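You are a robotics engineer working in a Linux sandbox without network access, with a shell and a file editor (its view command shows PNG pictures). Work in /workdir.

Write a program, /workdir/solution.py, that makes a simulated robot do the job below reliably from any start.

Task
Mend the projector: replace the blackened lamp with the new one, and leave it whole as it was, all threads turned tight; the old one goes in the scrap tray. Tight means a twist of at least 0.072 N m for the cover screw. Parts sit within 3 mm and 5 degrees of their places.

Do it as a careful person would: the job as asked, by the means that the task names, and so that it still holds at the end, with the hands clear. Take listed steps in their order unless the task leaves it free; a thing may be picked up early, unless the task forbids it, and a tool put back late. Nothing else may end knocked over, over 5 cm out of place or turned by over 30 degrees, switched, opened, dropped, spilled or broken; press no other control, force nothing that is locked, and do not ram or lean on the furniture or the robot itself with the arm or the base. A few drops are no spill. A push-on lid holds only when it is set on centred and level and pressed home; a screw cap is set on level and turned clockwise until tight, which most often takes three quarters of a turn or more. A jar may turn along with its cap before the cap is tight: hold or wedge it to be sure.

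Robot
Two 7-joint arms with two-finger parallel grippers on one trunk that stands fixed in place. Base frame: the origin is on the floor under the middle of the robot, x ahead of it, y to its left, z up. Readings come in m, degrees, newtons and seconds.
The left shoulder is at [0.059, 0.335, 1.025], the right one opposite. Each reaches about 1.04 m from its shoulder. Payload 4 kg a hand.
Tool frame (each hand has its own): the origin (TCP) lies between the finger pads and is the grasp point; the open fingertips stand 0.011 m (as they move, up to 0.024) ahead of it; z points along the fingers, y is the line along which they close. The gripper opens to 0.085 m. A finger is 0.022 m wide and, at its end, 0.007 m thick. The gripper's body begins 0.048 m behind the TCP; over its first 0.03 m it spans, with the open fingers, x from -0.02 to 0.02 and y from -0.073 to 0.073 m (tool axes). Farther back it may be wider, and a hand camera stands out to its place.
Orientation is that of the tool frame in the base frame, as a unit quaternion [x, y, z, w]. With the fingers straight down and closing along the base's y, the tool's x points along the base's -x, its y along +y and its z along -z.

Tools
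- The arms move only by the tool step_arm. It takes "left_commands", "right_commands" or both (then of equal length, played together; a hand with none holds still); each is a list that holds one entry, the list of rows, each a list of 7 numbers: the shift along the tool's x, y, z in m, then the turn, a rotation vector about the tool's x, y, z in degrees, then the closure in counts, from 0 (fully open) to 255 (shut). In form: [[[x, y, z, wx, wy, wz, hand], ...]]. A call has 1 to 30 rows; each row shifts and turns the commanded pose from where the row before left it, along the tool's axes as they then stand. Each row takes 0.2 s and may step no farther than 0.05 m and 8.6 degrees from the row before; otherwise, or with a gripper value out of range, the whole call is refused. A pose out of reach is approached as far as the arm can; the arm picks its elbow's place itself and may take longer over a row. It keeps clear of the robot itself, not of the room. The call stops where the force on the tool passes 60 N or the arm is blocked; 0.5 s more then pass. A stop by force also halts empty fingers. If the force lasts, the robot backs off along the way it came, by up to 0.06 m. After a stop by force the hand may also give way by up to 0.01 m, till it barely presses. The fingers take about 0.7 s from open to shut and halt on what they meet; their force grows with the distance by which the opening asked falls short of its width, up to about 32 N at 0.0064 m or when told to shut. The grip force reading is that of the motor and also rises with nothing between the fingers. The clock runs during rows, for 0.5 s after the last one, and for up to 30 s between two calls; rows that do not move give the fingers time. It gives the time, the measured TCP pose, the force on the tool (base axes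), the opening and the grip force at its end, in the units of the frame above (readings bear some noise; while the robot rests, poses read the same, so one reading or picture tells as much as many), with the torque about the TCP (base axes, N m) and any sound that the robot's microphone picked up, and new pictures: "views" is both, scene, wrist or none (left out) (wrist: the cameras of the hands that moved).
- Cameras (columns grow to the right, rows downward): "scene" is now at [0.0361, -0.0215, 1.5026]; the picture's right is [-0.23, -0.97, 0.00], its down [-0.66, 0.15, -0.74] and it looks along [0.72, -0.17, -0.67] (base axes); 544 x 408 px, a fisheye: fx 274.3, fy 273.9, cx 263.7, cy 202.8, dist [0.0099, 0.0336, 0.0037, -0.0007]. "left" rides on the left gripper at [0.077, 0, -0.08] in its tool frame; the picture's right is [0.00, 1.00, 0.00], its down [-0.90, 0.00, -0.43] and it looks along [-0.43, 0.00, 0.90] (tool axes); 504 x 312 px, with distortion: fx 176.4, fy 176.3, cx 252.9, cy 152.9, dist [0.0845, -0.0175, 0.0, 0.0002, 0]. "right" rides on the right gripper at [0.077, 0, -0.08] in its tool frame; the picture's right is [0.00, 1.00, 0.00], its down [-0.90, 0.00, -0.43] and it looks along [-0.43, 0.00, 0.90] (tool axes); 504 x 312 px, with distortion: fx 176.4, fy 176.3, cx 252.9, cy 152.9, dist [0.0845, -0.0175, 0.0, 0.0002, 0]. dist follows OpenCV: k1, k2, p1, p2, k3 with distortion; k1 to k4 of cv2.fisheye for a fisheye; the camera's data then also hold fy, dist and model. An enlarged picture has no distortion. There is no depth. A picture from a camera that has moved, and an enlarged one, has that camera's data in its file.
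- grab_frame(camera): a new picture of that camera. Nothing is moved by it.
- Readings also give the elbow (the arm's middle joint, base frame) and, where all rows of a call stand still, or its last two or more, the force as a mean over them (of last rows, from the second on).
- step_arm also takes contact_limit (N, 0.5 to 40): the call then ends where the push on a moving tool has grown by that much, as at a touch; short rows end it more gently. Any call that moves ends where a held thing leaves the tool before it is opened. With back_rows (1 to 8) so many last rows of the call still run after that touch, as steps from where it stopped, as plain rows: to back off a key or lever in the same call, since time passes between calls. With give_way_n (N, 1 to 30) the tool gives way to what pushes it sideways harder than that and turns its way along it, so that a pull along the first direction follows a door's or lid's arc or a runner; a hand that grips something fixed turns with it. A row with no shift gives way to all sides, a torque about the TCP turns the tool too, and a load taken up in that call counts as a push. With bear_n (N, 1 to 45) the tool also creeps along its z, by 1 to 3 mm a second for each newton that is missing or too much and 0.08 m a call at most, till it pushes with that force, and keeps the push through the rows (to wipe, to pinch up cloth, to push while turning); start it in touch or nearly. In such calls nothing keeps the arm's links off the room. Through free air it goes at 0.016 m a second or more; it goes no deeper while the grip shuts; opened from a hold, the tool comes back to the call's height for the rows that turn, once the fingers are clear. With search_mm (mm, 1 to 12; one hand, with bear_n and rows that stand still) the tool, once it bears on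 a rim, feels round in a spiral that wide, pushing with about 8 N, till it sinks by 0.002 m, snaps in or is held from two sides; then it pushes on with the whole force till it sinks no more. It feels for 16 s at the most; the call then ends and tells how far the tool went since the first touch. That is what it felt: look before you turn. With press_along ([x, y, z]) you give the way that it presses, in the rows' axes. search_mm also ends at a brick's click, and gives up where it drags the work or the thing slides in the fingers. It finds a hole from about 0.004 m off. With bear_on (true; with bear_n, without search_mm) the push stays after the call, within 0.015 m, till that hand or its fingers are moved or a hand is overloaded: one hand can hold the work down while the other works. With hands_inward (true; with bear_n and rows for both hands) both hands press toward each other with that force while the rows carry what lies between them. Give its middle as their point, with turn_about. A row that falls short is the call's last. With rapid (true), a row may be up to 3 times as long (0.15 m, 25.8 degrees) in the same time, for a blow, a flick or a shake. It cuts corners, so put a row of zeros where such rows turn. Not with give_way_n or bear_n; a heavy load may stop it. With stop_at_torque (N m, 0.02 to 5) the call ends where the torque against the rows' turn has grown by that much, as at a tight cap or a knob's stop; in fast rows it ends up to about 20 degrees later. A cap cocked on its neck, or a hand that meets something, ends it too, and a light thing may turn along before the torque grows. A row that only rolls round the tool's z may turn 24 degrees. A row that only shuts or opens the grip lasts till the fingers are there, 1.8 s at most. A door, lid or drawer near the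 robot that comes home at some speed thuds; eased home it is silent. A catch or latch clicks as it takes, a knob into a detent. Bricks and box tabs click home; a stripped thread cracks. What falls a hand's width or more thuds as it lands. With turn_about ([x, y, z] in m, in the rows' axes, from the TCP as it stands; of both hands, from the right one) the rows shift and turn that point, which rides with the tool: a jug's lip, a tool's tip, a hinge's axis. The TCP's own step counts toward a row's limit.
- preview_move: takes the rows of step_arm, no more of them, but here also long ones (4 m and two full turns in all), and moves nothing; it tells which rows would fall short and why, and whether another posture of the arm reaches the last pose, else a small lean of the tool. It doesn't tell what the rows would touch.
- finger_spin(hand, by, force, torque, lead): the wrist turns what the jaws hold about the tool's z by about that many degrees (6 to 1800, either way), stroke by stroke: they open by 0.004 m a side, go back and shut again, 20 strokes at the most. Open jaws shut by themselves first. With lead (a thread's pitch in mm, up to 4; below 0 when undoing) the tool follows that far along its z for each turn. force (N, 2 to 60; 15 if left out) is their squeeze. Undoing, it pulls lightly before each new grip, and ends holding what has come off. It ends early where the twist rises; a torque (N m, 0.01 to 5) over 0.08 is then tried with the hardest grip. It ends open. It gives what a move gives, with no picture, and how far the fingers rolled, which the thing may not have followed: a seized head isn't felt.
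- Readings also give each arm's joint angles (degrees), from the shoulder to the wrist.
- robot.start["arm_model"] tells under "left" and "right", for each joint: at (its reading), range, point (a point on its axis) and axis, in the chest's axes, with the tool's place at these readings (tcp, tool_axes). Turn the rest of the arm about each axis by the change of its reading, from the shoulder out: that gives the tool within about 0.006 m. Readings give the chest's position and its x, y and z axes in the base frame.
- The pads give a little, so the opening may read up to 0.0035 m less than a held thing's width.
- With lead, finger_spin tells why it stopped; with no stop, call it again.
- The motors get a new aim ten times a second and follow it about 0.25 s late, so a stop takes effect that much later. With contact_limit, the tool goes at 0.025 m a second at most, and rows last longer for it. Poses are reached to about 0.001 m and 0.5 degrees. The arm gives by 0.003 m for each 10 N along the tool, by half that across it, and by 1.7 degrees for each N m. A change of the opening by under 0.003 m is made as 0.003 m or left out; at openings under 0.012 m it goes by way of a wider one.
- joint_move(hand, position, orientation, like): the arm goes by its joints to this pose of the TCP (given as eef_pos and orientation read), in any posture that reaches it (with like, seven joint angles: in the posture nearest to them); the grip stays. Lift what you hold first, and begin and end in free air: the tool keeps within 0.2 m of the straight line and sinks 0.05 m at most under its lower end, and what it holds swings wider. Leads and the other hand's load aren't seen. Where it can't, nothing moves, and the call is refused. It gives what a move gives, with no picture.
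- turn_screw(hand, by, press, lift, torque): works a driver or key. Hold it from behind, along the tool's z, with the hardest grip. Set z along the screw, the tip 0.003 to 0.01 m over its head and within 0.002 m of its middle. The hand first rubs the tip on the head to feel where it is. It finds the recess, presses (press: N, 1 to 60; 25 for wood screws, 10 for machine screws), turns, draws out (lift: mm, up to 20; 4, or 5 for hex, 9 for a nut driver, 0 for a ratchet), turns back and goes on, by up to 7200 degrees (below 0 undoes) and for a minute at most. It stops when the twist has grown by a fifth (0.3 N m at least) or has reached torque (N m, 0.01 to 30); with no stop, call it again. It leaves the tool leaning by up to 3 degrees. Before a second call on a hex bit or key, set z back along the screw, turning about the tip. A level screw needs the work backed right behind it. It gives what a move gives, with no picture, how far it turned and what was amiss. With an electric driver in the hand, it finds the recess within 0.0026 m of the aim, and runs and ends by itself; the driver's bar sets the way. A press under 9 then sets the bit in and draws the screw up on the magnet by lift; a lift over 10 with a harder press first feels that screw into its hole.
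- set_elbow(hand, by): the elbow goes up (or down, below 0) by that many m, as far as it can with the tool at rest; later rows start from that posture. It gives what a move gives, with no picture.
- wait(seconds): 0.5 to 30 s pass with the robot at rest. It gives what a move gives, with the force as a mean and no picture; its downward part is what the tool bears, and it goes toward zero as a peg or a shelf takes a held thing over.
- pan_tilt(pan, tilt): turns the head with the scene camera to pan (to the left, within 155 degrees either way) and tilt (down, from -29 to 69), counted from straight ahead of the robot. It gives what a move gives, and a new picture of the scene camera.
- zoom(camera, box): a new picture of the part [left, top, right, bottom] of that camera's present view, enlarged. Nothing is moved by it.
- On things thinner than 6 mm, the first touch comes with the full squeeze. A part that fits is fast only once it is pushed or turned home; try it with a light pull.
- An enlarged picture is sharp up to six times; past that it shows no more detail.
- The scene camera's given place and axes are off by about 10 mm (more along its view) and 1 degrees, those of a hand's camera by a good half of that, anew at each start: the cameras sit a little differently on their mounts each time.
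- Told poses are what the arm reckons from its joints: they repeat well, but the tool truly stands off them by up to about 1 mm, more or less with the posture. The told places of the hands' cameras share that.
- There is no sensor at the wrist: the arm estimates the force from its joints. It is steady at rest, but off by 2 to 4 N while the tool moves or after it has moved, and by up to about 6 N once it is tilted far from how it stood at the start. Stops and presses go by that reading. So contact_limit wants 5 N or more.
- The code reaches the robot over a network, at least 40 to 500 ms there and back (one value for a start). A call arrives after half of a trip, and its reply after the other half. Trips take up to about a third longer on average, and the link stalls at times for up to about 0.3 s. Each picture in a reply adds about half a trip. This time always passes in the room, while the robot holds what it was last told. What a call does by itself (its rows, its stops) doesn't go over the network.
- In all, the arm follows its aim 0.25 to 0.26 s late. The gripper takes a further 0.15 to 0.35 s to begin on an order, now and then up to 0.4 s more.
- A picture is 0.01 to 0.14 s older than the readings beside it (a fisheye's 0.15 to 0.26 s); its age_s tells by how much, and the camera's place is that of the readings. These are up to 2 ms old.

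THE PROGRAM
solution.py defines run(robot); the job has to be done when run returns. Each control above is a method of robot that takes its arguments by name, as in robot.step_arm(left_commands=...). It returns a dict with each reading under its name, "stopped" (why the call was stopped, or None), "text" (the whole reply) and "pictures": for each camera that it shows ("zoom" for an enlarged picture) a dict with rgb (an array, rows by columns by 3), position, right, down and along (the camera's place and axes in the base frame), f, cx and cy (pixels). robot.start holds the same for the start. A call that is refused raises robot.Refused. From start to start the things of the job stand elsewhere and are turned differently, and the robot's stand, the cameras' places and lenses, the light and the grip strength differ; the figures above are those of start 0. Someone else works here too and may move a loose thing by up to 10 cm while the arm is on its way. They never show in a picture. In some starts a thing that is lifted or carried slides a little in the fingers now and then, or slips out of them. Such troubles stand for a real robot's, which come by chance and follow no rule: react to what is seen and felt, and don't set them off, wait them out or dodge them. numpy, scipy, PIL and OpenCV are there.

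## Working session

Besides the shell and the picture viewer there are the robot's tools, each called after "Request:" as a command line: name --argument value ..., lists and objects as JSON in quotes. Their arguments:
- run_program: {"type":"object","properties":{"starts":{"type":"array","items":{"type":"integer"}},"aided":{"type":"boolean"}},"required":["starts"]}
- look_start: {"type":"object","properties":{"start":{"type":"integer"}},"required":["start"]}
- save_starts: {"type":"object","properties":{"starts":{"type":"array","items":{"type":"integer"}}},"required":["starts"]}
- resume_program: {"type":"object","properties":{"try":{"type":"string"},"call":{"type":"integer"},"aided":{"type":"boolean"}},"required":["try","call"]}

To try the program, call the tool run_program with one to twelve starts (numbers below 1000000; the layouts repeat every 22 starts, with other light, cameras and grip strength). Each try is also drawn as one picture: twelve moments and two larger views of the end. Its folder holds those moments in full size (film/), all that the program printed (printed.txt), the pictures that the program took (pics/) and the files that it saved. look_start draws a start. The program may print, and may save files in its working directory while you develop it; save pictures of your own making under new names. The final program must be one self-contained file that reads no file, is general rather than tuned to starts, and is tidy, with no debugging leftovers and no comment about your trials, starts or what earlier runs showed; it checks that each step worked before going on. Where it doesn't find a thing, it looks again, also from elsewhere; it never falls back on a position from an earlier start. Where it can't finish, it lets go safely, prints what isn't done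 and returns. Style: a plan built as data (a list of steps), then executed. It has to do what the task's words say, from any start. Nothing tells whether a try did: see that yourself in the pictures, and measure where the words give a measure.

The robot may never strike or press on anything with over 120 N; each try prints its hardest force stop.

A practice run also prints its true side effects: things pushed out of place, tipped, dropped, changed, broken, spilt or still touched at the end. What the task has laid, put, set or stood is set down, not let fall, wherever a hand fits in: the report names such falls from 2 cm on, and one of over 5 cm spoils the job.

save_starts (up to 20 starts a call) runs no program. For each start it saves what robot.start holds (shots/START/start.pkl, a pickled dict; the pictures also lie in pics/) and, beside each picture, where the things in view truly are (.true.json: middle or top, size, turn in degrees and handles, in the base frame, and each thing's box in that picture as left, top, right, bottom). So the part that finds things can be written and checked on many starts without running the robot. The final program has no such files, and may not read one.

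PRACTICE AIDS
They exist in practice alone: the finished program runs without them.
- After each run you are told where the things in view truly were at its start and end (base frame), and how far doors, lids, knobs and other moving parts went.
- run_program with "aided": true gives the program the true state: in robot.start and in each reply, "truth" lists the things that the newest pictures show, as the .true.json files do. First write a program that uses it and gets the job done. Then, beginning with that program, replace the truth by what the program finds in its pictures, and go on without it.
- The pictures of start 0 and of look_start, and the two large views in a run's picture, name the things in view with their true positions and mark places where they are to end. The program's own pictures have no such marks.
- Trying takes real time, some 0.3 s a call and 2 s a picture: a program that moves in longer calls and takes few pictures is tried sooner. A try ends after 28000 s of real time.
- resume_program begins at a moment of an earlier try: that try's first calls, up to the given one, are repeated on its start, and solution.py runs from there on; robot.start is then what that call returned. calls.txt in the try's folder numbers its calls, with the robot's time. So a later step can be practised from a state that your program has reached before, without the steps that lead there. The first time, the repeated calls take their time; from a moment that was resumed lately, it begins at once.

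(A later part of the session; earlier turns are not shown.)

```bash
cd /workdir && cat src/30_arm.py
```

```text
# --------------------------------------------------------------------------------------------------- the robot

UPPER_ARM, FOREARM, WRIST_TO_TCP, LONGEST_REACH = 0.4207, 0.3144, 0.3095, 0.727
EASY_JOINTS = (-22, 19, -17, 84, 6, 78, 149)
CAMERA_MOUNT = frame((0.077, 0, -0.08)) @ turn(-25.5 * Y) @ turn(90 * Z)
FULL_OPENING, OPENING_PER_COUNT = 0.0853, 0.0003345
PAD_DEPTH, FINGER_HALF = 0.012, 0.011  # from the middle of a pad to its tip, and to its side
HOVER = 0.085  # a grip begins and ends this far over its place
LONGEST_TURN = 65  # of the hand, before the elbow is looked after
HAND = [block((-20, 20), (-73, 73), (-110, -48)), block((-48, 48), (-48, 48), (-310, -78)),
        block((48, 96), (-16, 16), (-110, -72)), block((48, 72), (-50, 50), (-200, -145))]

Posture = namedtuple("Posture", "reach lean swerve bend twist")


def fingertips_ahead(opening):
    """How far the fingertips stand ahead of the TCP: they swing forward as they close."""
    return np.sqrt(0.05715 ** 2 - (opening / 2 - 0.0062) ** 2) - 0.0331


@lru_cache
def fingers(opening):
    inner, tip = opening / 2 / MM, fingertips_ahead(opening) / MM
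    return [shape for side in (-1, 1) for shape in (
        block((-11, 11), (side * inner, side * (inner + 8)), (tip - 21, tip)),
        block((-11, 11), (side * inner, side * (inner + 14)), (tip - 39, tip - 21)),
        block((-15, 15), (side * inner, side * (inner + 28)), (-48, tip - 39)))]


def roll_between(start, goal):
    swung = turn(swing_between(start[:3, 2], goal[:3, 2])) @ start
    return turn_of(inverse(swung) @ goal)[2]


def line(start, goal, step, full_turns=0):
    """Poses along the straight way to the goal; the hand rolls the shortest way, and so many full turns more."""
    swing, roll = swing_between(start[:3, 2], goal[:3, 2]), roll_between(start, goal) + 360 * full_turns
    way = goal[:3, 3] - start[:3, 3]
    count = 1 + int(max(np.linalg.norm(way) / step, np.hypot(np.linalg.norm(swing), roll) / 8))
    return [shifted(turned_about(start, start[:3, 3], share * swing), share * way) @ turn(share * roll * Z)
            for share in np.arange(1, count + 1) / count]


def arched(heights):
    """The heights with every dip between two higher ones filled in."""
    return np.minimum(np.maximum.accumulate(heights), np.maximum.accumulate(heights[::-1])[::-1])


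def arc(start, point, angle, step):
    """Poses along a turn about the vertical through a point."""
    count = 1 + int(abs(angle) / step)
    return [turned_about(start, point, angle * share * Z) for share in np.arange(1, count + 1) / count]


class Head:
    """The camera that overlooks the table."""

    def __init__(self, robot):
        self.robot, self.lens, self.mount = robot, robot.start["pictures"]["scene"], np.eye(4)

    def face(self, point):
        way = point - self.lens["position"]
        reply = self.robot.pan_tilt(pan=float(bearing(way)), tilt=float(min(angle_between(way, Z) - 90, 69)))
        self.lens = reply["pictures"]["scene"]

    def look(self, point, radius):
        """An enlarged picture of what lies within radius of the point."""
        way = (point - self.lens["position"]) @ told_axes(self.lens)
        pixel = [self.lens["cx"], self.lens["cy"]] + self.lens["f"] * np.radians(angle_between(way, Z)) * unit(way[:2])
        half = np.clip(self.lens["f"] * np.arctan(radius / np.linalg.norm(way)), 45, 200)
        pixel = np.clip(pixel, half, np.array(self.lens["rgb"].shape[1::-1]) - half)
        box = [round(edge) for edge in (*(pixel - half), *(pixel + half))]
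        picture = self.robot.zoom(camera="scene", box=box)["pictures"]["zoom"]
        return View(picture, frame(picture["position"], told_axes(picture)), self.mount)

    def overview(self, centre):
        self.face(centre)
        across = unit(np.cross(Z, centre - self.lens["position"]))
        return [self.look(centre + shift * across, 0.35) for shift in (0, 0.33, -0.33)] + [self.look(centre, 0.9)]

    def calibrate(self, shapes, pose):
        """Find how the camera really sits, from where it sees a thing whose pose is known."""
        middle, slack = apply(pose, middle_of(shapes)), freedom((10, 10, 10), (1, 1, 1))
        self.face(middle)
        view = self.look(middle, 0.2)
        match = slide(view, shapes, pose, 0.06, 2, view.axes[:, 2])
        match = fit([view], shapes, match.pose, slack, (12, 8, 6, 4, 3, 2), view.eye)
        if match.score > 0.5:
            self.mount = inverse(view.hand) @ pose @ inverse(match.pose) @ view.camera


class Chain:
    """An arm's joints."""

    def __init__(self, start, name):
        model = start["arm_model"][name]
        self.chest = frame(start["chest position"], np.transpose(start["chest axes"]))
        self.tool = frame(model["tcp"], Rotation.from_matrix(np.transpose(model["tool_axes"])).as_matrix())
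        self.at, self.points, self.axes = (np.array(model[key]) for key in ("at", "point", "axis"))

    def pose(self, joints):
        pose = self.chest
        for angle, point, axis in zip(joints - self.at, self.points, unit(self.axes)):
            pose = pose @ frame(point) @ turn(angle * axis) @ frame(-point)
        return pose @ self.tool


class Arm:
    def __init__(self, robot, name, side):
        self.robot, self.name, self.side = robot, name, side
        self.chain = Chain(robot.start, name)
        self.shoulder = np.array([0.059, 0.335 * side, 1.025])
        self.lens, self.mount = robot.start["pictures"][name], CAMERA_MOUNT
        self.closure = 0
        self.held = self.hold = self.grip = None  # the part in the fingers, its hold, and its pose in the tool frame
        self.stuck = False
        self.read(robot.start)

    def read(self, reply):
        axes = Rotation.from_quat(reply[self.name + "_orientation"]).as_matrix()
        self.pose = frame(reply[self.name + "_eef_pos"], axes)
        self.opening, self.squeeze = reply[self.name + "_gripper_width"], reply[self.name + "_grip_force"]
        self.lift = reply[self.name + "_contact_force"][2]
        self.joints = np.array(reply[self.name + "_joint angles"])
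        self.twist = -self.side * self.joints[6]
        if self.held and self.opening < max(self.hold.width - 0.008, 0.003):
            raise Trouble(f"the {self.give_up().name} slipped out of the fingers")

    def give_up(self):
        part, self.held = self.held, None
        part.lost_at = apply(self.pose @ self.grip, part.middle)
        return part

    # What it can reach.

    def bearing_to(self, point):
        return bearing(point - self.shoulder)

    def posture(self, pose):
        """With the elbow up: the wrist's distance from the shoulder, the upper arm's lean and the wrist's angles."""
        span = pose[:3, 3] - WRIST_TO_TCP * pose[:3, 2] - self.shoulder
        reach = np.linalg.norm(span)
        along = (FOREARM ** 2 - UPPER_ARM ** 2 + reach ** 2) / (2 * reach)
        up = unit(Z - span * span[2] / reach ** 2)
        forearm = along * span / reach - np.sqrt(max(FOREARM ** 2 - along ** 2, 0)) * up
        hinge = np.cross(forearm, pose[:3, 2])
        return Posture(reach, angle_between(span, Z) - angle_between(span, span - forearm),
                       angle_between(hinge, np.cross(Z, span)), angle_between(forearm, pose[:3, 2]),
                       np.degrees(np.arctan2(hinge @ pose[:3, 0], -hinge @ pose[:3, 1])))

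    def strain(self, pose):
        """How near the pose is to the arm's limits: 0 is at ease, and infinity is beyond them."""
        reach, lean, swerve, bend, twist = self.posture(pose)
        shares = [(reach - 0.67) / (LONGEST_REACH - 0.67), (0.4 - reach) / 0.1, (22 - lean) / 14, (bend - 100) / 12,
                  (40 - bend) / 25, (swerve - 75) / 35, (abs(twist) - 110) / 50]
        return np.inf if max(shares) > 1 else float(np.sum(np.maximum(shares, 0) ** 2))

    def is_tangled(self):
        """Whether the arm got stuck, or its shoulder or wrist has bent over to the other side."""
        return self.stuck or min(self.joints[1], self.joints[5]) < 0

    def joint_move(self, pose, like):
        """Go to the pose by the joints, and tell whether the robot found a way."""
        try:
            self.read(self.robot.joint_move(hand=self.name, position=pose[:3, 3].tolist(), like=like.tolist(),
                                            orientation=Rotation.from_matrix(pose[:3, :3]).as_quat().tolist()))
        except self.robot.Refused:
            return False
        return True

    def turn_joints(self, joints):
        """Rise, then turn all joints together to these angles: at one go, or else in short stages."""
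        joints, goal = np.array(joints), self.chain.pose(joints)
        if self.pose[2, 3] < goal[2, 3] - 0.02:
            self.play(self.rows(line(self.pose, self.drawn_in(at_least(self.pose, goal[2, 3])), 0.02)))
        if not self.joint_move(goal, joints):
            for stages_left in range(8, 0, -1):
                like = self.joints + (joints - self.joints) / stages_left
                pose = at_least(self.chain.pose(like), goal[2, 3])
                if not self.joint_move(pose, like):
                    self.play(self.rows(line(self.pose, pose, 0.01)) + self.still())
        self.stuck = abs(self.joints - joints).max() > 25
        if self.stuck:
            raise Trouble(f"the {self.name} arm cannot change its posture")

    def raise_elbow(self):
        """As the hand turns, the elbow wanders off to the side, where there may be a wall."""
        if abs(self.joints[2]) > 30:
            self.read(self.robot.set_elbow(hand=self.name, by=0.3))

    def drawn_in(self, pose):
        """The pose, brought towards the shoulder as far as is needed to reach it."""
        inward = unit((self.shoulder - pose[:3, 3]) * [1, 1, 0])
        for _ in range(100):
            if self.posture(pose).reach < LONGEST_REACH:
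                break
            pose = shifted(pose, 3 * MM * inward)
        return pose

    # Moving.

    def rows(self, poses):
        rows, last = [], self.pose
        for pose in poses:
            change = inverse(last) @ pose
            shift, spin = change[:3, 3].round(4), turn_of(change).round(1)
            rows.append([*shift.tolist(), *spin.tolist(), self.closure])
            last = last @ frame(shift) @ turn(spin)
        return rows

    def still(self):
        return [[0] * 6 + [self.closure]]

    def play(self, rows, **options):
        """Run the rows, and tell whether the arm was stopped on the way."""
        for first in range(0, len(rows), 30):
            reply = self.robot.step_arm(**{self.name + "_commands": [rows[first:first + 30]]}, **options)
            self.read(reply)
            if reply["stopped"]:
                return True
        return False

    def is_at(self, goal, within, degrees):
        return is_near(self.pose, goal, within, degrees)

    def follow(self, poses):
        """Go through the poses on straight lines, in what should be free air."""
        legs = zip([self.pose, *poses], poses)
        if self.play(self.rows(pose for start, end in legs for pose in line(start, end, 0.035)) + self.still()):
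            self.raise_elbow()
            self.stuck = True
            raise Trouble(f"the {self.name} arm has met something")

    def move(self, goal):
        self.follow([goal])
        if not self.is_at(goal, 0.006, 2):
            self.follow([goal])
        if not self.is_at(goal, 0.02, 6):
            self.stuck = True
            raise Trouble(f"the {self.name} arm did not get where it should")

    def settle(self, goal):
        """Take out what is left of the error at the end of a move."""
        for _ in range(4):
            if self.is_at(goal, 0.4 * MM, 0.3):
                return
            self.play(self.rows(line(self.pose, goal, 0.01)) + self.still(), contact_limit=12)

    def roll_to(self, pose, way):
        """Roll the hand that way about its own axis, till it is turned like the pose."""
        angle = way * ((way * roll_between(self.pose, pose) + 10) % 360 - 10)
        count = 1 + int(abs(angle) / 23)
        self.play([[0, 0, 0, 0, 0, round(angle / count, 2), self.closure]] * count)

    def feel_to(self, goal, step=0.005, limit=10):
        """Go slowly towards the goal, and tell whether something was touched."""
        return self.play(self.rows(line(self.pose, goal, step)), contact_limit=limit)

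    def touch_down(self, depth, limit=6):
        return self.feel_to(shifted(self.pose, -depth * Z), MM, limit)

    def pressing(self, force):
        """The options for a call that presses down with so much more than the force that is read now."""
        return {"bear_n": float(max(self.lift + force, 1)), "press_along": (-Z @ self.pose[:3, :3]).tolist()}

    def travel(self, goal, safe_height):
        """Go up, across and down, turning the wrist the way round that its stops allow.
        safe_height tells for a pose on the way how high the hand has to be there."""
        twist = self.posture(self.drawn_in(at_least(goal, safe_height(goal)))).twist
        full_turns = round((self.twist - twist - roll_between(self.pose, goal)) / 360)
        if full_turns or not self.is_at(goal, 0.03, 20):
            course = [self.pose] + line(self.pose, goal, 0.033, full_turns)
            turning = (len(course) - 1) * np.linalg.norm(turn_of(inverse(course[0]) @ course[1]))
            least = maximum_filter1d([safe_height(pose) for pose in course], 3)
            heights = arched([self.pose[2, 3], *least, goal[2, 3]])[1:]
            course = [self.drawn_in(at_height(pose, height)) for pose, height in zip(course, heights)]
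            if self.pose[2, 3] < course[0][2, 3] - 0.01:
                self.move(course[0])
            for stage in np.array_split(course[1:], 1 + int(turning / LONGEST_TURN)):
                self.follow(stage)
                self.raise_elbow()
        if not self.is_at(goal, 0.003, 1):
            self.move(goal)

    def open_to(self, opening):
        closure = int(np.clip((FULL_OPENING - opening) / OPENING_PER_COUNT, 0, 255))
        if closure != self.closure:
            self.closure = closure
            self.play(self.still())

    def release(self, hold):
        """Open the fingers a little, and draw them off upwards before they spread."""
        start = self.pose
        self.open_to(hold.width + 0.016)
        self.feel_to(shifted(start, 0.04 * Z))
        self.move(self.drawn_in(shifted(start, HOVER * Z)))
        self.open_to(FULL_OPENING)

    # Seeing.

    def picture(self, left=0, top=0, width=504):
        box = [round(left), round(top), round(left + width), min(round(top + width * 312 / 504), 312)]
        picture = self.robot.zoom(camera=self.name, box=box)["pictures"]["zoom"]
        view = View(picture, frame(self.pose[:3, 3], told_axes(picture) @ CAMERA_MOUNT[:3, :3].T), self.mount)
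        view.in_the_way = [(fingers(round(self.opening, 3)), view.hand)]
        return view

    def overview(self):
        return [self.picture(left, top, 300) for top, left in product((0, 126), (0, 204))] + [self.picture()]

    def look(self, point, radius):
        """An enlarged picture of what lies within radius of the point."""
        x, y, depth = apply(inverse(self.pose @ self.mount), point)
        depth = max(depth, 0.02)
        offset, (k1, k2) = complex(x, y) / depth, self.lens["dist"][:2]
        square = min(abs(offset), 1.5) ** 2
        offset *= 1 + k1 * square + k2 * square ** 2
        pixel = complex(self.lens["cx"], self.lens["cy"]) + self.lens["f"] * offset
        height = np.clip(2.2 * self.lens["f"] * radius / depth, 52, 312)
        width = height * 504 / 312
        return self.picture(np.clip(pixel.real - width / 2, 0, 504 - width),
                            np.clip(pixel.imag - height / 2, 0, 312 - height), width)

    def calibrate(self):
        """Find how the camera really sits on the hand, from where it sees the open fingers.  Tells if that worked."""
        self.open_to(FULL_OPENING)
        whole, *close = self.picture(), self.picture(20, 150, 252), self.picture(232, 150, 252)
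        for view in [whole, *close]:
            view.in_the_way = []
        hand, along, slack = whole.hand, whole.axes[:, 2], freedom((4, 4, 4), (0.5, 0.5, 0.5))
        match = best(slide(whole, FINGER_RIMS, shifted(hand, depth * along), 0.014, 2, along)
                     for depth in np.linspace(-0.016, 0.016, 9))
        match = fit([whole], FINGER_RIMS, match.pose, slack, (8, 5, 3), whole.eye)
        match = fit(close, FINGER_RIMS + FINGER_SEAMS, match.pose, slack, pivot=whole.eye)
        if match.score > 0.7:
            self.mount = inverse(match.pose) @ whole.camera
        return match.score > 0.7

    def check_grip(self):
        """Measure how the part sits in the fingers: it may have slid down, or swung unless it hangs straight."""
        def search(swings):
            guesses = [shifted(turned_about(pose, pads, swing * hinge), MM * (across * np.cross(hinge, Z) - drop * Z))
                       for swing, across, drop in product(swings, (-3, 0, 3), range(-12, 28, 3))]
            rough = sorted(guesses, key=lambda guess: -score(view, part.shapes, guess))
            matches = [fit([view], part.shapes, guess, slack, (10, 6, 4, 3, 2, 1.5)) for guess in [pose] + rough[:4]]
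            return max(matches, key=lambda m: m.score - 8 * np.linalg.norm(apply(m.pose - pose, part.middle)))

        part = self.held
        view = self.look(apply(self.pose @ self.grip, part.middle), part.radius + 0.01)
        pose, hinge = view.hand @ self.grip, view.hand[:3, 1]
        pads = apply(view.hand, (fingertips_ahead(self.opening) - PAD_DEPTH) * Z)
        may_swing = not part.is_round(part.origin)
        slack = freedom((2, 1, 2), (0.3, 3 * may_swing, 2), view.hand[:3, :3])
        match = search(range(-32, 33, 4) if may_swing else [0])
        if may_swing and match.score < 0.7:
            match = best([match, search([*range(-92, -35, 4), *range(36, 93, 4)])])
        if match.score > 0.5:
            seen = inverse(view.hand) @ match.pose
            self.grip = frame(seen[:3, 3]) @ turn(swing_between(self.grip[:3, 2], seen[:3, 2])) @ frame(
                axes=self.grip[:3, :3])

    def bringing(self, point):
        """The hand, shifted so that the origin of the held part is at the point."""
        return shifted(self.pose, point - apply(self.pose, self.grip[:3, 3]))

    def height_over(self, place):
        return apply(self.pose @ self.grip - place, self.held.middle)[2]

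    def holds_over(self, place, height):
        """Whether the held part is more than that over the place, and has not just slid down in the fingers."""
        if self.height_over(place) > height:
            self.check_grip()
        return self.height_over(place) > height
```

```bash
cd /workdir && sed -n 1,260p src/40_bench.py
```

```text
# ---------------------------------------------------------------------------------------------------- the bench

ROOMY = 0.02
LOWEST_PASSAGE = 0.075  # over the table: that clears a lamp or the shield, should someone have moved it
WORK_AREA = 0.48  # round the projector; farther out there may be a wall
ROBOT_AREA = 0.4  # round the trunk
SCATTER = [0 * X, 0.15 * Y, -0.15 * Y, -0.15 * X, 0.15 * X, 0.3 * Y, -0.3 * Y]  # from where a screw was dropped
# Where the left hand overlooks the table, mirrored for the right one: heading, tilt, roll, x, y and height.
LOOKOUTS = [(10, 17, 0, 0.53, 0.2, 0.32), (-25, 25, 180, 0.585, 0.09, 0.35), (5, 25, 180, 0.637, 0.385, 0.35)]

Option = namedtuple("Option", "cost arm pose hold", defaults=[None] * 3)


class HeldFast(Trouble):
    """A part does not come away under a light pull."""


def cheapest(options, trouble):
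    option = min(options, key=lambda option: option.cost, default=Option(np.inf))
    if option.cost == np.inf:
        raise Trouble(trouble)
    return option


def clearance(boxes, obstacles):
    """The least gap between two sets of boxes, up to ROOMY."""
    low, high = boxes.min(axis=1)[:, None], boxes.max(axis=1)[:, None]
    apart = np.maximum(low - obstacles.max(axis=1), obstacles.min(axis=1) - high).max(axis=2)
    return min([ROOMY] + [gap_between(boxes[i], obstacles[k]) for i, k in np.argwhere(apart < ROOMY)])


class Bench:
    """Keeps track of where the things are, looks for them and carries them about."""

    def __init__(self, robot):
        self.head, self.arms = Head(robot), [Arm(robot, "left", 1), Arm(robot, "right", -1)]
        self.at_work = None
        self.table = 0.75  # a usual height, till the projector has been seen
        self.bad_spots = []  # where a part was to be set down, but no table was felt
        self.false_screws = []  # where a fallen screw seemed to lie, but none could be picked up
        lamp_stances = [resting(0.004, [0]), resting(0.014, range(0, 360, 20), 90)]
        self.projector = Part("projector", PROJECTOR, [resting(DECK_HEIGHT, ALL_ROUND)])
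        self.leaflet = Part("leaflet", LEAFLET, [resting(0.137, ALL_ROUND, -60)])
        self.tray = Part("scrap tray", TRAY, [resting(0, HALF_ROUND)])
        self.driver = Part("screwdriver", DRIVER, [resting(0.0155, ALL_ROUND, 83.5)], BY_HANDLE, BY_HANDLE_ANYHOW)
        self.new_lamp = Part("new lamp", [*LAMP_ENDS, lathe(BULB, LIGHT)], lamp_stances, BY_BULB, BY_BASE)
        self.old_lamp = Part("blackened lamp", [*LAMP_ENDS, lathe(BULB, DARK)], lamp_stances, BY_BULB, BY_BASE)
        self.shield = Part("heat shield", SHIELD, [resting(0.004, [0]), resting(0.022, range(0, 360, 20), 90)],
                           BY_SLEEVE)
        self.shield.least_match = 0.7  # its outline is so plain that other things come near it
        self.cover = Part("cover", COVER, [resting(0.009, HALF_ROUND)], BY_SIDES)
        self.pegs = Part("pair of pegs", PEGS, [resting(0.02, ALL_ROUND)])
        self.fitted = [self.old_lamp, self.shield, self.cover]
        self.parts = [self.projector, self.leaflet, self.tray, self.driver, self.new_lamp, self.pegs, *self.fitted]
        self.screws = [Screw(Socket(self.projector, MM * np.array([*post, 0]) + COVER_TOP * Z, THREAD_LENGTH),
                             Socket(self.pegs, MM * np.array([*spot, 0]), 0)) for post, spot in zip(POSTS, PEG_SPOTS)]

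    # Going about.

    def rest(self, arm):
        if arm.is_tangled():
            arm.turn_joints(EASY_JOINTS)
        arm.travel(arm.chain.pose(EASY_JOINTS), self.passing_height)

    def make_way(self):
        if self.at_work:
            self.rest(self.at_work)
        self.at_work = None

    def go(self, arm, pose):
        """One arm works at a time: the other one first goes out of its way."""
        if self.at_work is not arm or arm.is_tangled():
            self.make_way()
        self.at_work = arm
        arm.travel(pose, partial(self.carrying_height, arm, self.obstacles()) if arm.held else self.passing_height)

    def passing_height(self, pose):
        return max(pose[2, 3], self.table + 0.25)

    def carrying_height(self, arm, obstacles, pose):
        """What is carried may slip, so it is lifted no higher than it takes to pass well over the other things."""
        boxes = np.vstack([[shape.box for shape in HAND + fingers(arm.hold.width)], arm.held.boxes(arm.grip)])
        boxes = apply(at_height(pose, 0), boxes)
        heights = self.table + np.arange(LOWEST_PASSAGE - boxes[..., 2].min(), 0.28, 0.015)
        return next((height for height in heights if clearance(boxes + (height - 0.01) * Z, obstacles) >= ROOMY),
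                    self.table + 0.28)

    def recover(self):
        """After a mishap: open an empty hand and lift it straight up, clear of everything."""
        for arm in self.arms:
            if not arm.held:
                arm.open_to(min(arm.opening + 0.012, FULL_OPENING))
            if arm.pose[2, 3] < self.table + 0.24:
                arm.feel_to(shifted(arm.pose, 0.03 * Z), limit=20)
                arm.move(arm.drawn_in(at_height(arm.pose, self.table + 0.25)))
            if not arm.held:
                arm.open_to(FULL_OPENING)

    def holder(self, part):
        return next((arm for arm in self.arms if arm.held is part), None)

    def usable_arms(self):
        return [arm for arm in self.arms if arm.held] or self.arms

    def known(self, *but):
        return [part for part in self.parts if part.pose is not None and part not in but]

    def obstacles(self, *but):
        """Boxes round the things.  A hand comes from above, so the room under an overhang is no use to it."""
        boxes = np.reshape([box for part in self.known(*but) for box in part.boxes(part.pose)], (-1, 8, 3))
        boxes[np.ptp(boxes[:, ::2, 2], axis=1) < 0.1 * MM, ::2, 2] = self.table - 0.01
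        return boxes

    def obstacles_at(self, part, pose):
        """What the fingers have to mind at the part.  For a fallen screw they go right down, so low things count."""
        if part not in self.screws or part.socket:
            return self.obstacles(part)
        low = apply(self.pegs.pose, [shape.box for shape in FIXTURES])
        return np.vstack([self.obstacles(), low[low[:, -1, 2] > apply(pose, part.middle)[2]] + 0.005 * Z])

    def middle_of_work(self):
        return np.array([0.68, 0, self.table] if self.projector.pose is None
                        else [*self.projector.centre[:2], self.table])

    def effort(self, arm, pose, opening, obstacles, least_gap=0.003, rise=HOVER):
        """What it costs to bring the hand down to the pose: infinity where that is out of reach or too tight."""
        strain = arm.strain(pose) + arm.strain(shifted(pose, rise * Z))
        if strain == np.inf:
            return np.inf
        boxes = apply(pose, [shape.box for shape in HAND + fingers(opening)])
        astray = (abs(boxes[..., 1]) > 0.5) & (level_distance(boxes, self.middle_of_work()) > WORK_AREA + 0.14)
        if boxes[..., 2].min() < self.table or astray.any() or (arm.side * boxes[..., 1]).min() < -0.26:
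            return np.inf
        gap = min(clearance(boxes, obstacles), boxes[:len(HAND), :, 2].min() - self.table - 0.008)
        return strain + 3 * (1 - gap / ROOMY) if gap > least_gap else np.inf

    def grip_effort(self, arm, pose, hold, obstacles):
        return self.effort(arm, shifted(pose, hold.touch * Z), hold.opening, obstacles, hold.least_gap)

    # Finding things.

    def note(self, part, pose):
        if part is self.cover and pose[:3, 0] @ self.projector.pose[:3, 0] < 0:
            pose = pose @ turn(180 * Z)  # it looks the same from both ends
        part.pose = pose
        if part is self.projector:
            self.table = pose[2, 3] - DECK_HEIGHT
            for inner in self.fitted:
                inner.pose = pose
        for screw in self.screws:
            if screw.socket and screw.socket.thing is part:
                screw.pose = pose @ screw.socket.places[0]

    def note_table(self, height):
        """Take the table's height from a touch, which is surer than a match."""
        for thing in (self.pegs, self.projector):
            thing.give = 0
            self.note(thing, shifted(thing.pose, (height + (thing.stances[0].pose - thing.pose)[2, 3]) * Z))

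    def marks(self, part, close):
        """The shapes by which the part is known, from close by or from afar."""
        if part is self.pegs:
            holes = [hole for screw, hole in zip(self.screws, PEG_HOLES) if screw.socket is not screw.peg]
            return PEG_TOPS + holes + (BOARD_CORNER if close else PEGS + BOARD)
        if part is not self.projector:
            return part.shapes
        return (DECK if close else PROJECTOR) + (COVER if self.cover in self.fitted else [])

    def what_hides(self, part):
        but = [part, self.tray, *([self.cover] if part is self.projector and self.cover in self.fitted else [])]
        return [(other.shapes, other.pose) for other in self.known(*but)]

    def with_what_hides(self, view, part):
        """Tell the view what is in its way.  A screw is only believed where nothing else might look like one."""
        if part in self.screws:
            for other in self.known(self.projector, self.leaflet, self.tray, self.pegs, *self.fitted):
                view.overlook(other.shapes, other.pose, 0.002)
            for screw in self.screws:
                for socket in (screw.hole, screw.peg):
                    view.overlook(SCREW[:1] if socket is screw.socket else MOUTH, socket.mouth, 0.0015)
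            for pose in self.false_screws:
                view.overlook(SCREW, pose, 0)
        else:
            view.in_the_way += self.what_hides(part)
            view.in_the_way += [(arm.held.shapes, arm.pose @ arm.grip) for arm in self.arms if arm.held]
        return view

    def viewpoint(self, part, pose, point, away, slants):
        """The easiest hand pose for a clear look at a point of the part, from that far and at one of the slants."""
        obstacles, hiding, options = self.obstacles(), self.what_hides(part), []
        away = max(away, 0.21) if self.holder(self.driver) else away
        for arm, heading, slant in product(self.usable_arms(), ALL_ROUND, slants):
            eye, hand = point - away * pointing(heading, slant)[:3, 2], pointing(heading, slant + 10, 180)
            hand = shifted(hand, eye - apply(hand, arm.mount[:3, 3]))
            cost = self.effort(arm, hand, FULL_OPENING, obstacles, 0.01, 0) + slants.index(slant)
            if cost < np.inf and not (arm.held and clearance(arm.held.boxes(hand @ arm.grip), obstacles) < 0.01):
                cost += 2 * distance(arm.pose[:3, 3], eye) + abs(arm.posture(hand).twist - arm.twist) / 180
                options.append(Option(cost + 6 * (1 - part.share_in_sight(pose, eye, hiding)), arm, hand))
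        return cheapest(options, f"no hand can look at the {part.name}")

    def floor_under(self, point):
        """The point, lowered onto the top of whatever is under it."""
        things = [(part.shapes, part.pose) for part in self.known(self.leaflet, self.tray)] + [(BOARD, self.pegs.pose)]
        tops = [pose[2, 3] + shape.box[-1, 2] for shapes, pose in things if is_upright(pose) for shape in shapes
                if all(abs(apply(inverse(pose), point) - shape.box.mean(axis=0))[:2] < np.ptp(shape.box, 0)[:2] / 2)]
        return np.array([*point[:2], max([self.table] + tops)])

    def appearances(self, part, pose):
        """Pairs of shapes and poses: the ways in which the part may look, if it is about where that pose has it."""
        middle = apply(pose, part.middle)
        if part in self.screws:
            spot = self.floor_under(middle)
            looks = [(SCREW_SIDE, part.ON_ITS_SIDE), (SCREW_UNDERSIDE, part.ON_ITS_HEAD), (SCREW_TOP, part.ON_ITS_TIP)]
            if any(level_distance(socket.mouth[:3, 3], spot) < 0.006 for socket in (part.hole, part.peg)):
                looks[-1] = SCREW_TOP, part.LEANING_IN_A_HOLE
            return [(shapes, part.places([spot], stance, stance.turns)) for shapes, stance in looks]
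        poses = [turned_about(pose, middle, angle * Z) for angle in ([0] if part.is_round(pose) else [0, -7, 7])]
        poses += [] if is_upright(part.stances[-1].pose) else part.poses_at([*middle[:2], self.table])
        return [(self.marks(part, True), poses)]

    def examine(self, arm, part, guess, roughly=False):
        """Match the part in an enlarged picture of where it is thought to be."""
        middle, radius = apply(guess, part.middle), part.radius
        doubt = min(0.045, 2 * radius) if roughly else min(0.02, radius)
        if part is self.projector:
            middle, radius = apply(guess, 0.04 * Z), 0.06
        view = self.with_what_hides(arm.look(middle, radius + 0.6 * doubt), part)
        return best(locate(view, shapes, poses, doubt, part.slack) for shapes, poses in self.appearances(part, guess))

    def believe(self, part, match):
        """Note the match if it is good enough, and tell whether it is."""
        if match.score > part.least_match:
            self.note(part, match.pose)
            part.clarity = match.score
        return match.score > part.least_match

    def verify(self, part, guesses):
        """Take a hand's camera close to each of the guesses, till one of them proves to be the part."""
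        found = []
        for guess in guesses:
            if best(found).score > SURE_MATCH:
                break
            try:
                _, arm, pose, _ = self.viewpoint(part, guess, apply(guess, part.middle), *part.outlook)
            except Trouble:
                continue
            self.go(arm, pose)
            found.append(self.examine(arm, part, self.examine(arm, part, guess, roughly=True).pose))
        return self.believe(part, best(found))

    def lookouts(self, arm):
        return [shifted(pointing(heading * arm.side, tilt, roll), (x, y * arm.side, self.table + height))
                for heading, tilt, roll, x, y, height in LOOKOUTS]

    def overviews(self):
        """Sets of pictures of the table: first from the head, then from the hands, the nearest lookout first."""
        self.make_way()
        yield self.head.overview(self.middle_of_work())
```

```bash
cd /workdir && sed -n 261,510p src/40_bench.py
```

```text
        stops = [(arm, pose) for arm in self.usable_arms() for pose in self.lookouts(arm)]
        for arm, pose in sorted(stops, key=lambda stop: distance(stop[1][:3, 3], self.middle_of_work())):
            self.go(arm, pose)
            yield arm.overview()

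    def sight(self, part, views):
        radius = WORK_AREA + (0.3 if self.projector.pose is None else 0)
        views = [self.with_what_hides(view, part) for view in views]
        found = sightings(views, part, self.marks(part, False), self.middle_of_work(), radius)
        return [match for match in found if level_distance(match.pose[:3, 3], 0) > ROBOT_AREA]

    def floor_along(self, view, pixel):
        """Where the line of sight through the pixel comes down, or None if that is hidden or far off."""
        ray = view.ray(pixel)
        for height in self.table + np.arange(0.15, 0, -0.004) if ray[2] < -0.4 else ():
            point = view.eye + ray * (height - view.eye[2]) / ray[2]
            floor = self.floor_under(point)
            if height < floor[2] + 0.006:
                return floor if in_sight(view.eye, floor[None], view.in_the_way)[0] else None
        return None

    def specks_near(self, screw):
        """From afar a screw is a mere speck.  Gives lists of its likely poses, looking ever farther round."""
        tried = []
        for shift in SCATTER:
            spot, found = self.floor_under(screw.lost_at + shift), []
            try:
                _, arm, pose, _ = self.viewpoint(screw, frame(spot), spot, 0.24, (15, 0, 30))
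            except Trouble:
                continue
            self.go(arm, pose)
            for view in arm.overview()[:-1]:
                for merit, pixel in specks(self.with_what_hides(view, screw), round(BY_HEAD.width * view.scale(spot))):
                    point = self.floor_along(view, pixel)
                    if merit and point is not None:
                        found.append((merit - 0.5 * level_distance(point, spot), point))
            fresh = len(tried)
            for _, point in sorted(found, key=lambda pair: -pair[0]):
                if len(tried) < fresh + 8 and all(level_distance(point, other) > 0.01 for other in tried):
                    tried.append(point)
            yield screw.places(tried[fresh:], screw.ON_ITS_SIDE, [0])

    def search(self, part):
        rounds = self.specks_near(part) if part in self.screws else (
            [match.pose for match in self.sight(part, views)[:3] if match.score > FAIR_MATCH]
            for views in self.overviews())
        if not any(self.verify(part, guesses) for guesses in rounds):
            self.false_screws.clear()
            raise Trouble(f"found no {part.name}")

    def find(self, part):
        """A part that has got lost may have dropped back to where it came from, into its seat, or on the table."""
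        if part.pose is None and not self.holder(part):
            likely = []
            if part.lost_at is not None:
                likely = [pose for pose in (part.origin, self.projector.pose)
                          if level_distance(apply(pose, part.middle), part.lost_at) < 0.03]
                likely += part.places([[*part.lost_at[:2], self.table]], part.stances[0], [yaw_of(part.origin)])
            if not self.verify(part, likely):
                self.search(part)

    def confirm(self, arm, part):
        """Make sure of where the part is: someone may have moved it."""
        if not (self.believe(part, self.examine(arm, part, part.pose)) or self.verify(part, [part.pose])):
            self.search(part)

    def approach(self, thing, plan, lookout):
        """Go and look at the thing from the lookout for the planned option; plan anew if it is elsewhere."""
        for _ in range(4):
            option, expected = plan(), thing.pose
            self.go(option.arm, lookout(option))
            self.confirm(option.arm, thing)
            if is_near(expected, thing.pose, 0.012, 10):
                self.go(option.arm, lookout(option))
                return option._replace(pose=thing.pose @ inverse(expected) @ option.pose)
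        raise Trouble(f"the {thing.name} is not where it was seen")

    def free_places(self, part, stance, yaws):
        """Poses of the part near the projector where the table or the board is bare all under it, best first."""
        def has_room(place):
            cells = (np.vstack(part.boxes(place)) + apply(place, part.middle) - 2 * spots[0, 0]) / (2 * cell)
            return pick_up_pixels(room, cells[:, 0] + 1j * cells[:, 1]).min() > part.radius / 2

        cell, centre, found = 0.005, self.middle_of_work(), []
        spots = spots_round(centre, WORK_AREA + 0.07, cell)
        self.make_way()
        self.head.face(centre)
        view = self.head.look(centre, WORK_AREA + 0.1)
        away = {thing: level_distance(spots, thing.centre) - thing.radius for thing in self.known(self.leaflet)}
        room = cell * np.max([bare_room(view, spots, (away[thing] > 0) & (away[thing] < 0.05))
                              for thing in (self.projector, self.tray, self.driver) if thing in away], axis=0)
        apart = np.min([gaps for thing, gaps in away.items() if thing is not part]
                       + [level_distance(spots, bad) - 0.03 for bad in self.bad_spots], axis=0)
        out = level_distance(spots, centre)
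        merit = np.minimum(room, 0.08) + 0.5 * np.minimum(apart, 0.14) - 0.1 * out
        for arm in self.usable_arms():
            left = (out < WORK_AREA) & (np.minimum(room, apart) > 0.04)
            left &= abs(level_distance(spots, arm.shoulder) - 0.56) < 0.14
            for _ in range(8):
                if left.any():
                    found.append((merit[left].max(), spots[left][merit[left].argmax()]))
                    left &= level_distance(spots, found[-1][1]) > 0.04
        found.sort(key=lambda pair: -pair[0])
        return list(filter(has_room, part.places([spot for _, spot in found], stance, yaws)))

    # Carrying things.  A place is a pose of the part, relative to an anchor, or in the base frame without one.

    def choose_place(self, arm, part, hold, grip, anchor, places):
        base = np.eye(4) if anchor is None else anchor.pose
        obstacles = self.obstacles(part, self.tray, *(self.fitted if anchor is self.projector else []))
        options = [Option(self.grip_effort(arm, base @ place @ inverse(grip), hold, obstacles) + rank / len(places),
                          arm, base @ place) for rank, place in enumerate(places)]
        return min(options, key=lambda option: option.cost, default=Option(np.inf))

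    def choose_grasp(self, part, pose, anchor, places, arms=None):
        """The easiest way to take the part from the pose to one of the places.  Other holds are a last resort."""
        obstacles = self.obstacles_at(part, pose)
        options = [Option(10 * rank + cost + self.grip_effort(arm, hand, hold, obstacles), arm, hand, hold)
                   for rank, hold in enumerate(part.holds[:1] if is_upright(pose) else part.holds)
                   for cost, hand in part.grasps(pose, hold) for arm in arms or self.arms]
        chosen, tried = Option(np.inf), 0
        for cost, arm, hand, hold in sorted(options, key=lambda option: option.cost):
            if cost >= chosen.cost or tried > 20:
                break
            cost += self.choose_place(arm, part, hold, part.grip_in(hand, pose), anchor, places).cost
            tried += cost < np.inf
            if cost < chosen.cost:
                chosen = Option(cost, arm, hand, hold)
        return chosen

    def can_carry(self, part, anchor, places):
        arm = self.holder(part)
        if arm:
            return self.choose_place(arm, part, arm.hold, arm.grip, anchor, places).cost < np.inf
        return self.choose_grasp(part, part.pose, anchor, places).cost < np.inf

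    def seize(self, part, anchor, places, arms=None):
        """Close the fingers on the part, with a grip that suits one of the places.  Returns the arm and the hold."""
        def plan():
            return cheapest([self.choose_grasp(part, part.pose, anchor, places or [part.pose], arms)],
                            f"no hand can take the {part.name} to its place")

        self.find(part)
        _, arm, grasp, hold = self.approach(self.projector if part in self.fitted else part, plan,
                                            lambda option: shifted(option.pose, HOVER * Z))
        arm.open_to(hold.opening)
        arm.move(shifted(grasp, 0.05 * Z))
        if arm.feel_to(shifted(grasp, 0.004 * Z)) and not arm.is_at(grasp, 0.008, 2):
            raise Trouble(f"something is in the way of the fingers at the {part.name}")
        for higher in (0, 0.002, 0.004):  # the fingers may close on the holder that the part lies in
            arm.open_to(hold.opening)
            arm.settle(shifted(grasp, higher * Z))
            arm.open_to(0)
            if arm.opening < hold.width + 0.004:
                break
        if not -0.005 < arm.opening - hold.width < 0.004:
            raise Trouble(f"the fingers did not get the {part.name}")
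        return arm, hold

    def take(self, part, anchor, places, arms=None):
        """Pick the part up, unless it is in a hand already, and return the arm."""
        if self.holder(part):
            return self.holder(part)
        arm, hold = self.seize(part, anchor, places, arms)
        grasp, fitted = arm.pose, self.fitted
        arm.held, arm.hold, arm.grip = part, hold, part.grip_in(grasp, part.pose)
        part.home, part.origin, part.pose = part.pose if part.home is None else part.home, part.pose, None
        self.fitted = [inner for inner in fitted if inner is not part]
        if arm.feel_to(shifted(grasp, 0.025 * Z), 0.003, 14 if part is self.cover else 30):
            arm.held, part.pose, self.fitted = None, part.origin, fitted
            arm.feel_to(grasp)
            raise HeldFast(f"the {part.name} is still held fast")
        arm.move(shifted(grasp, HOVER * Z))
        return arm

    def put(self, arm, anchor, places):
        """Set the held part down on the best of the places, let go and look whether it is there."""
        part = arm.held

        def plan():
            return cheapest([self.choose_place(arm, part, arm.hold, arm.grip, anchor, places)],
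                            f"no place for the {part.name}")

        def hand_at(place, lift):
            return shifted(place @ inverse(arm.grip), lift * Z)

        def beside(option):
            hand = hand_at(option.pose, HOVER + part.radius - 0.02)
            return arm.drawn_in(shifted(hand, -1.2 * part.radius * unit(hand[:3, 0] * [1, 1, 0])))

        arm.check_grip()
        if anchor is None:
            place = plan().pose
            self.go(arm, hand_at(place, HOVER))
        else:
            place = self.approach(anchor, plan, beside).pose
        arm.move(hand_at(place, HOVER))
        arm.check_grip()
        arm.move(hand_at(place, HOVER))
        touched = arm.feel_to(hand_at(place, 0.022))
        if not touched:
            arm.settle(hand_at(place, 0.018))
        pressing = arm.pressing(10)
        touched = touched or arm.touch_down(0.033)
        if anchor is self.projector:
            self.push_home(arm, place, pressing)
        elif not touched or arm.holds_over(place, 0.012):
            self.bad_spots.append(place[:3, 3])
            raise Trouble(f"the {part.name} does not rest on the table")
        self.let_go(arm)
        if anchor is self.projector:
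            self.check_seat(arm, part)
        else:
            self.confirm(arm, part)

    def let_go(self, arm):
        part = arm.give_up()
        part.pose = arm.pose @ arm.grip
        if is_upright(part.pose):
            part.pose = turned_about(part.pose, part.pose[:3, 3], swing_between(part.pose[:3, 2], Z))
        arm.release(arm.hold)

    def push_home(self, arm, seat, pressing):
        """Press the held part down; if it then stands on the rim, feel it into its seat."""
        arm.play(arm.still() * 4, **pressing)
        if arm.holds_over(seat, 0.003) and arm.height_over(seat) < 0.018:
            arm.play(arm.still() * 3, search_mm=4, **pressing)
        if arm.holds_over(seat, 0.003):
            raise Trouble(f"the {arm.held.name} does not go into its seat")

    def check_seat(self, arm, part):
        """Look whether the part stands in its seat, and not higher up."""
        others = self.fitted
        self.fitted = others + [part]
        self.confirm(arm, self.projector)
        view = self.with_what_hides(arm.look(part.centre, part.radius + 0.012), part)
        match = best(fit([view], part.shapes, shifted(part.pose, lift * Z), freedom((0.5, 0.5, 1), (0, 0, 0)))
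                     for lift in (0, 0.006, 0.013))
        if match.score < FAIR_MATCH or match.pose[2, 3] - part.pose[2, 3] > 0.004:
            self.fitted, part.pose = others, None if match.score < FAIR_MATCH else match.pose
            raise Trouble(f"the {part.name} is not in its seat")

    def carry(self, part, anchor, places):
        self.put(self.take(part, anchor, places), anchor, places)
```

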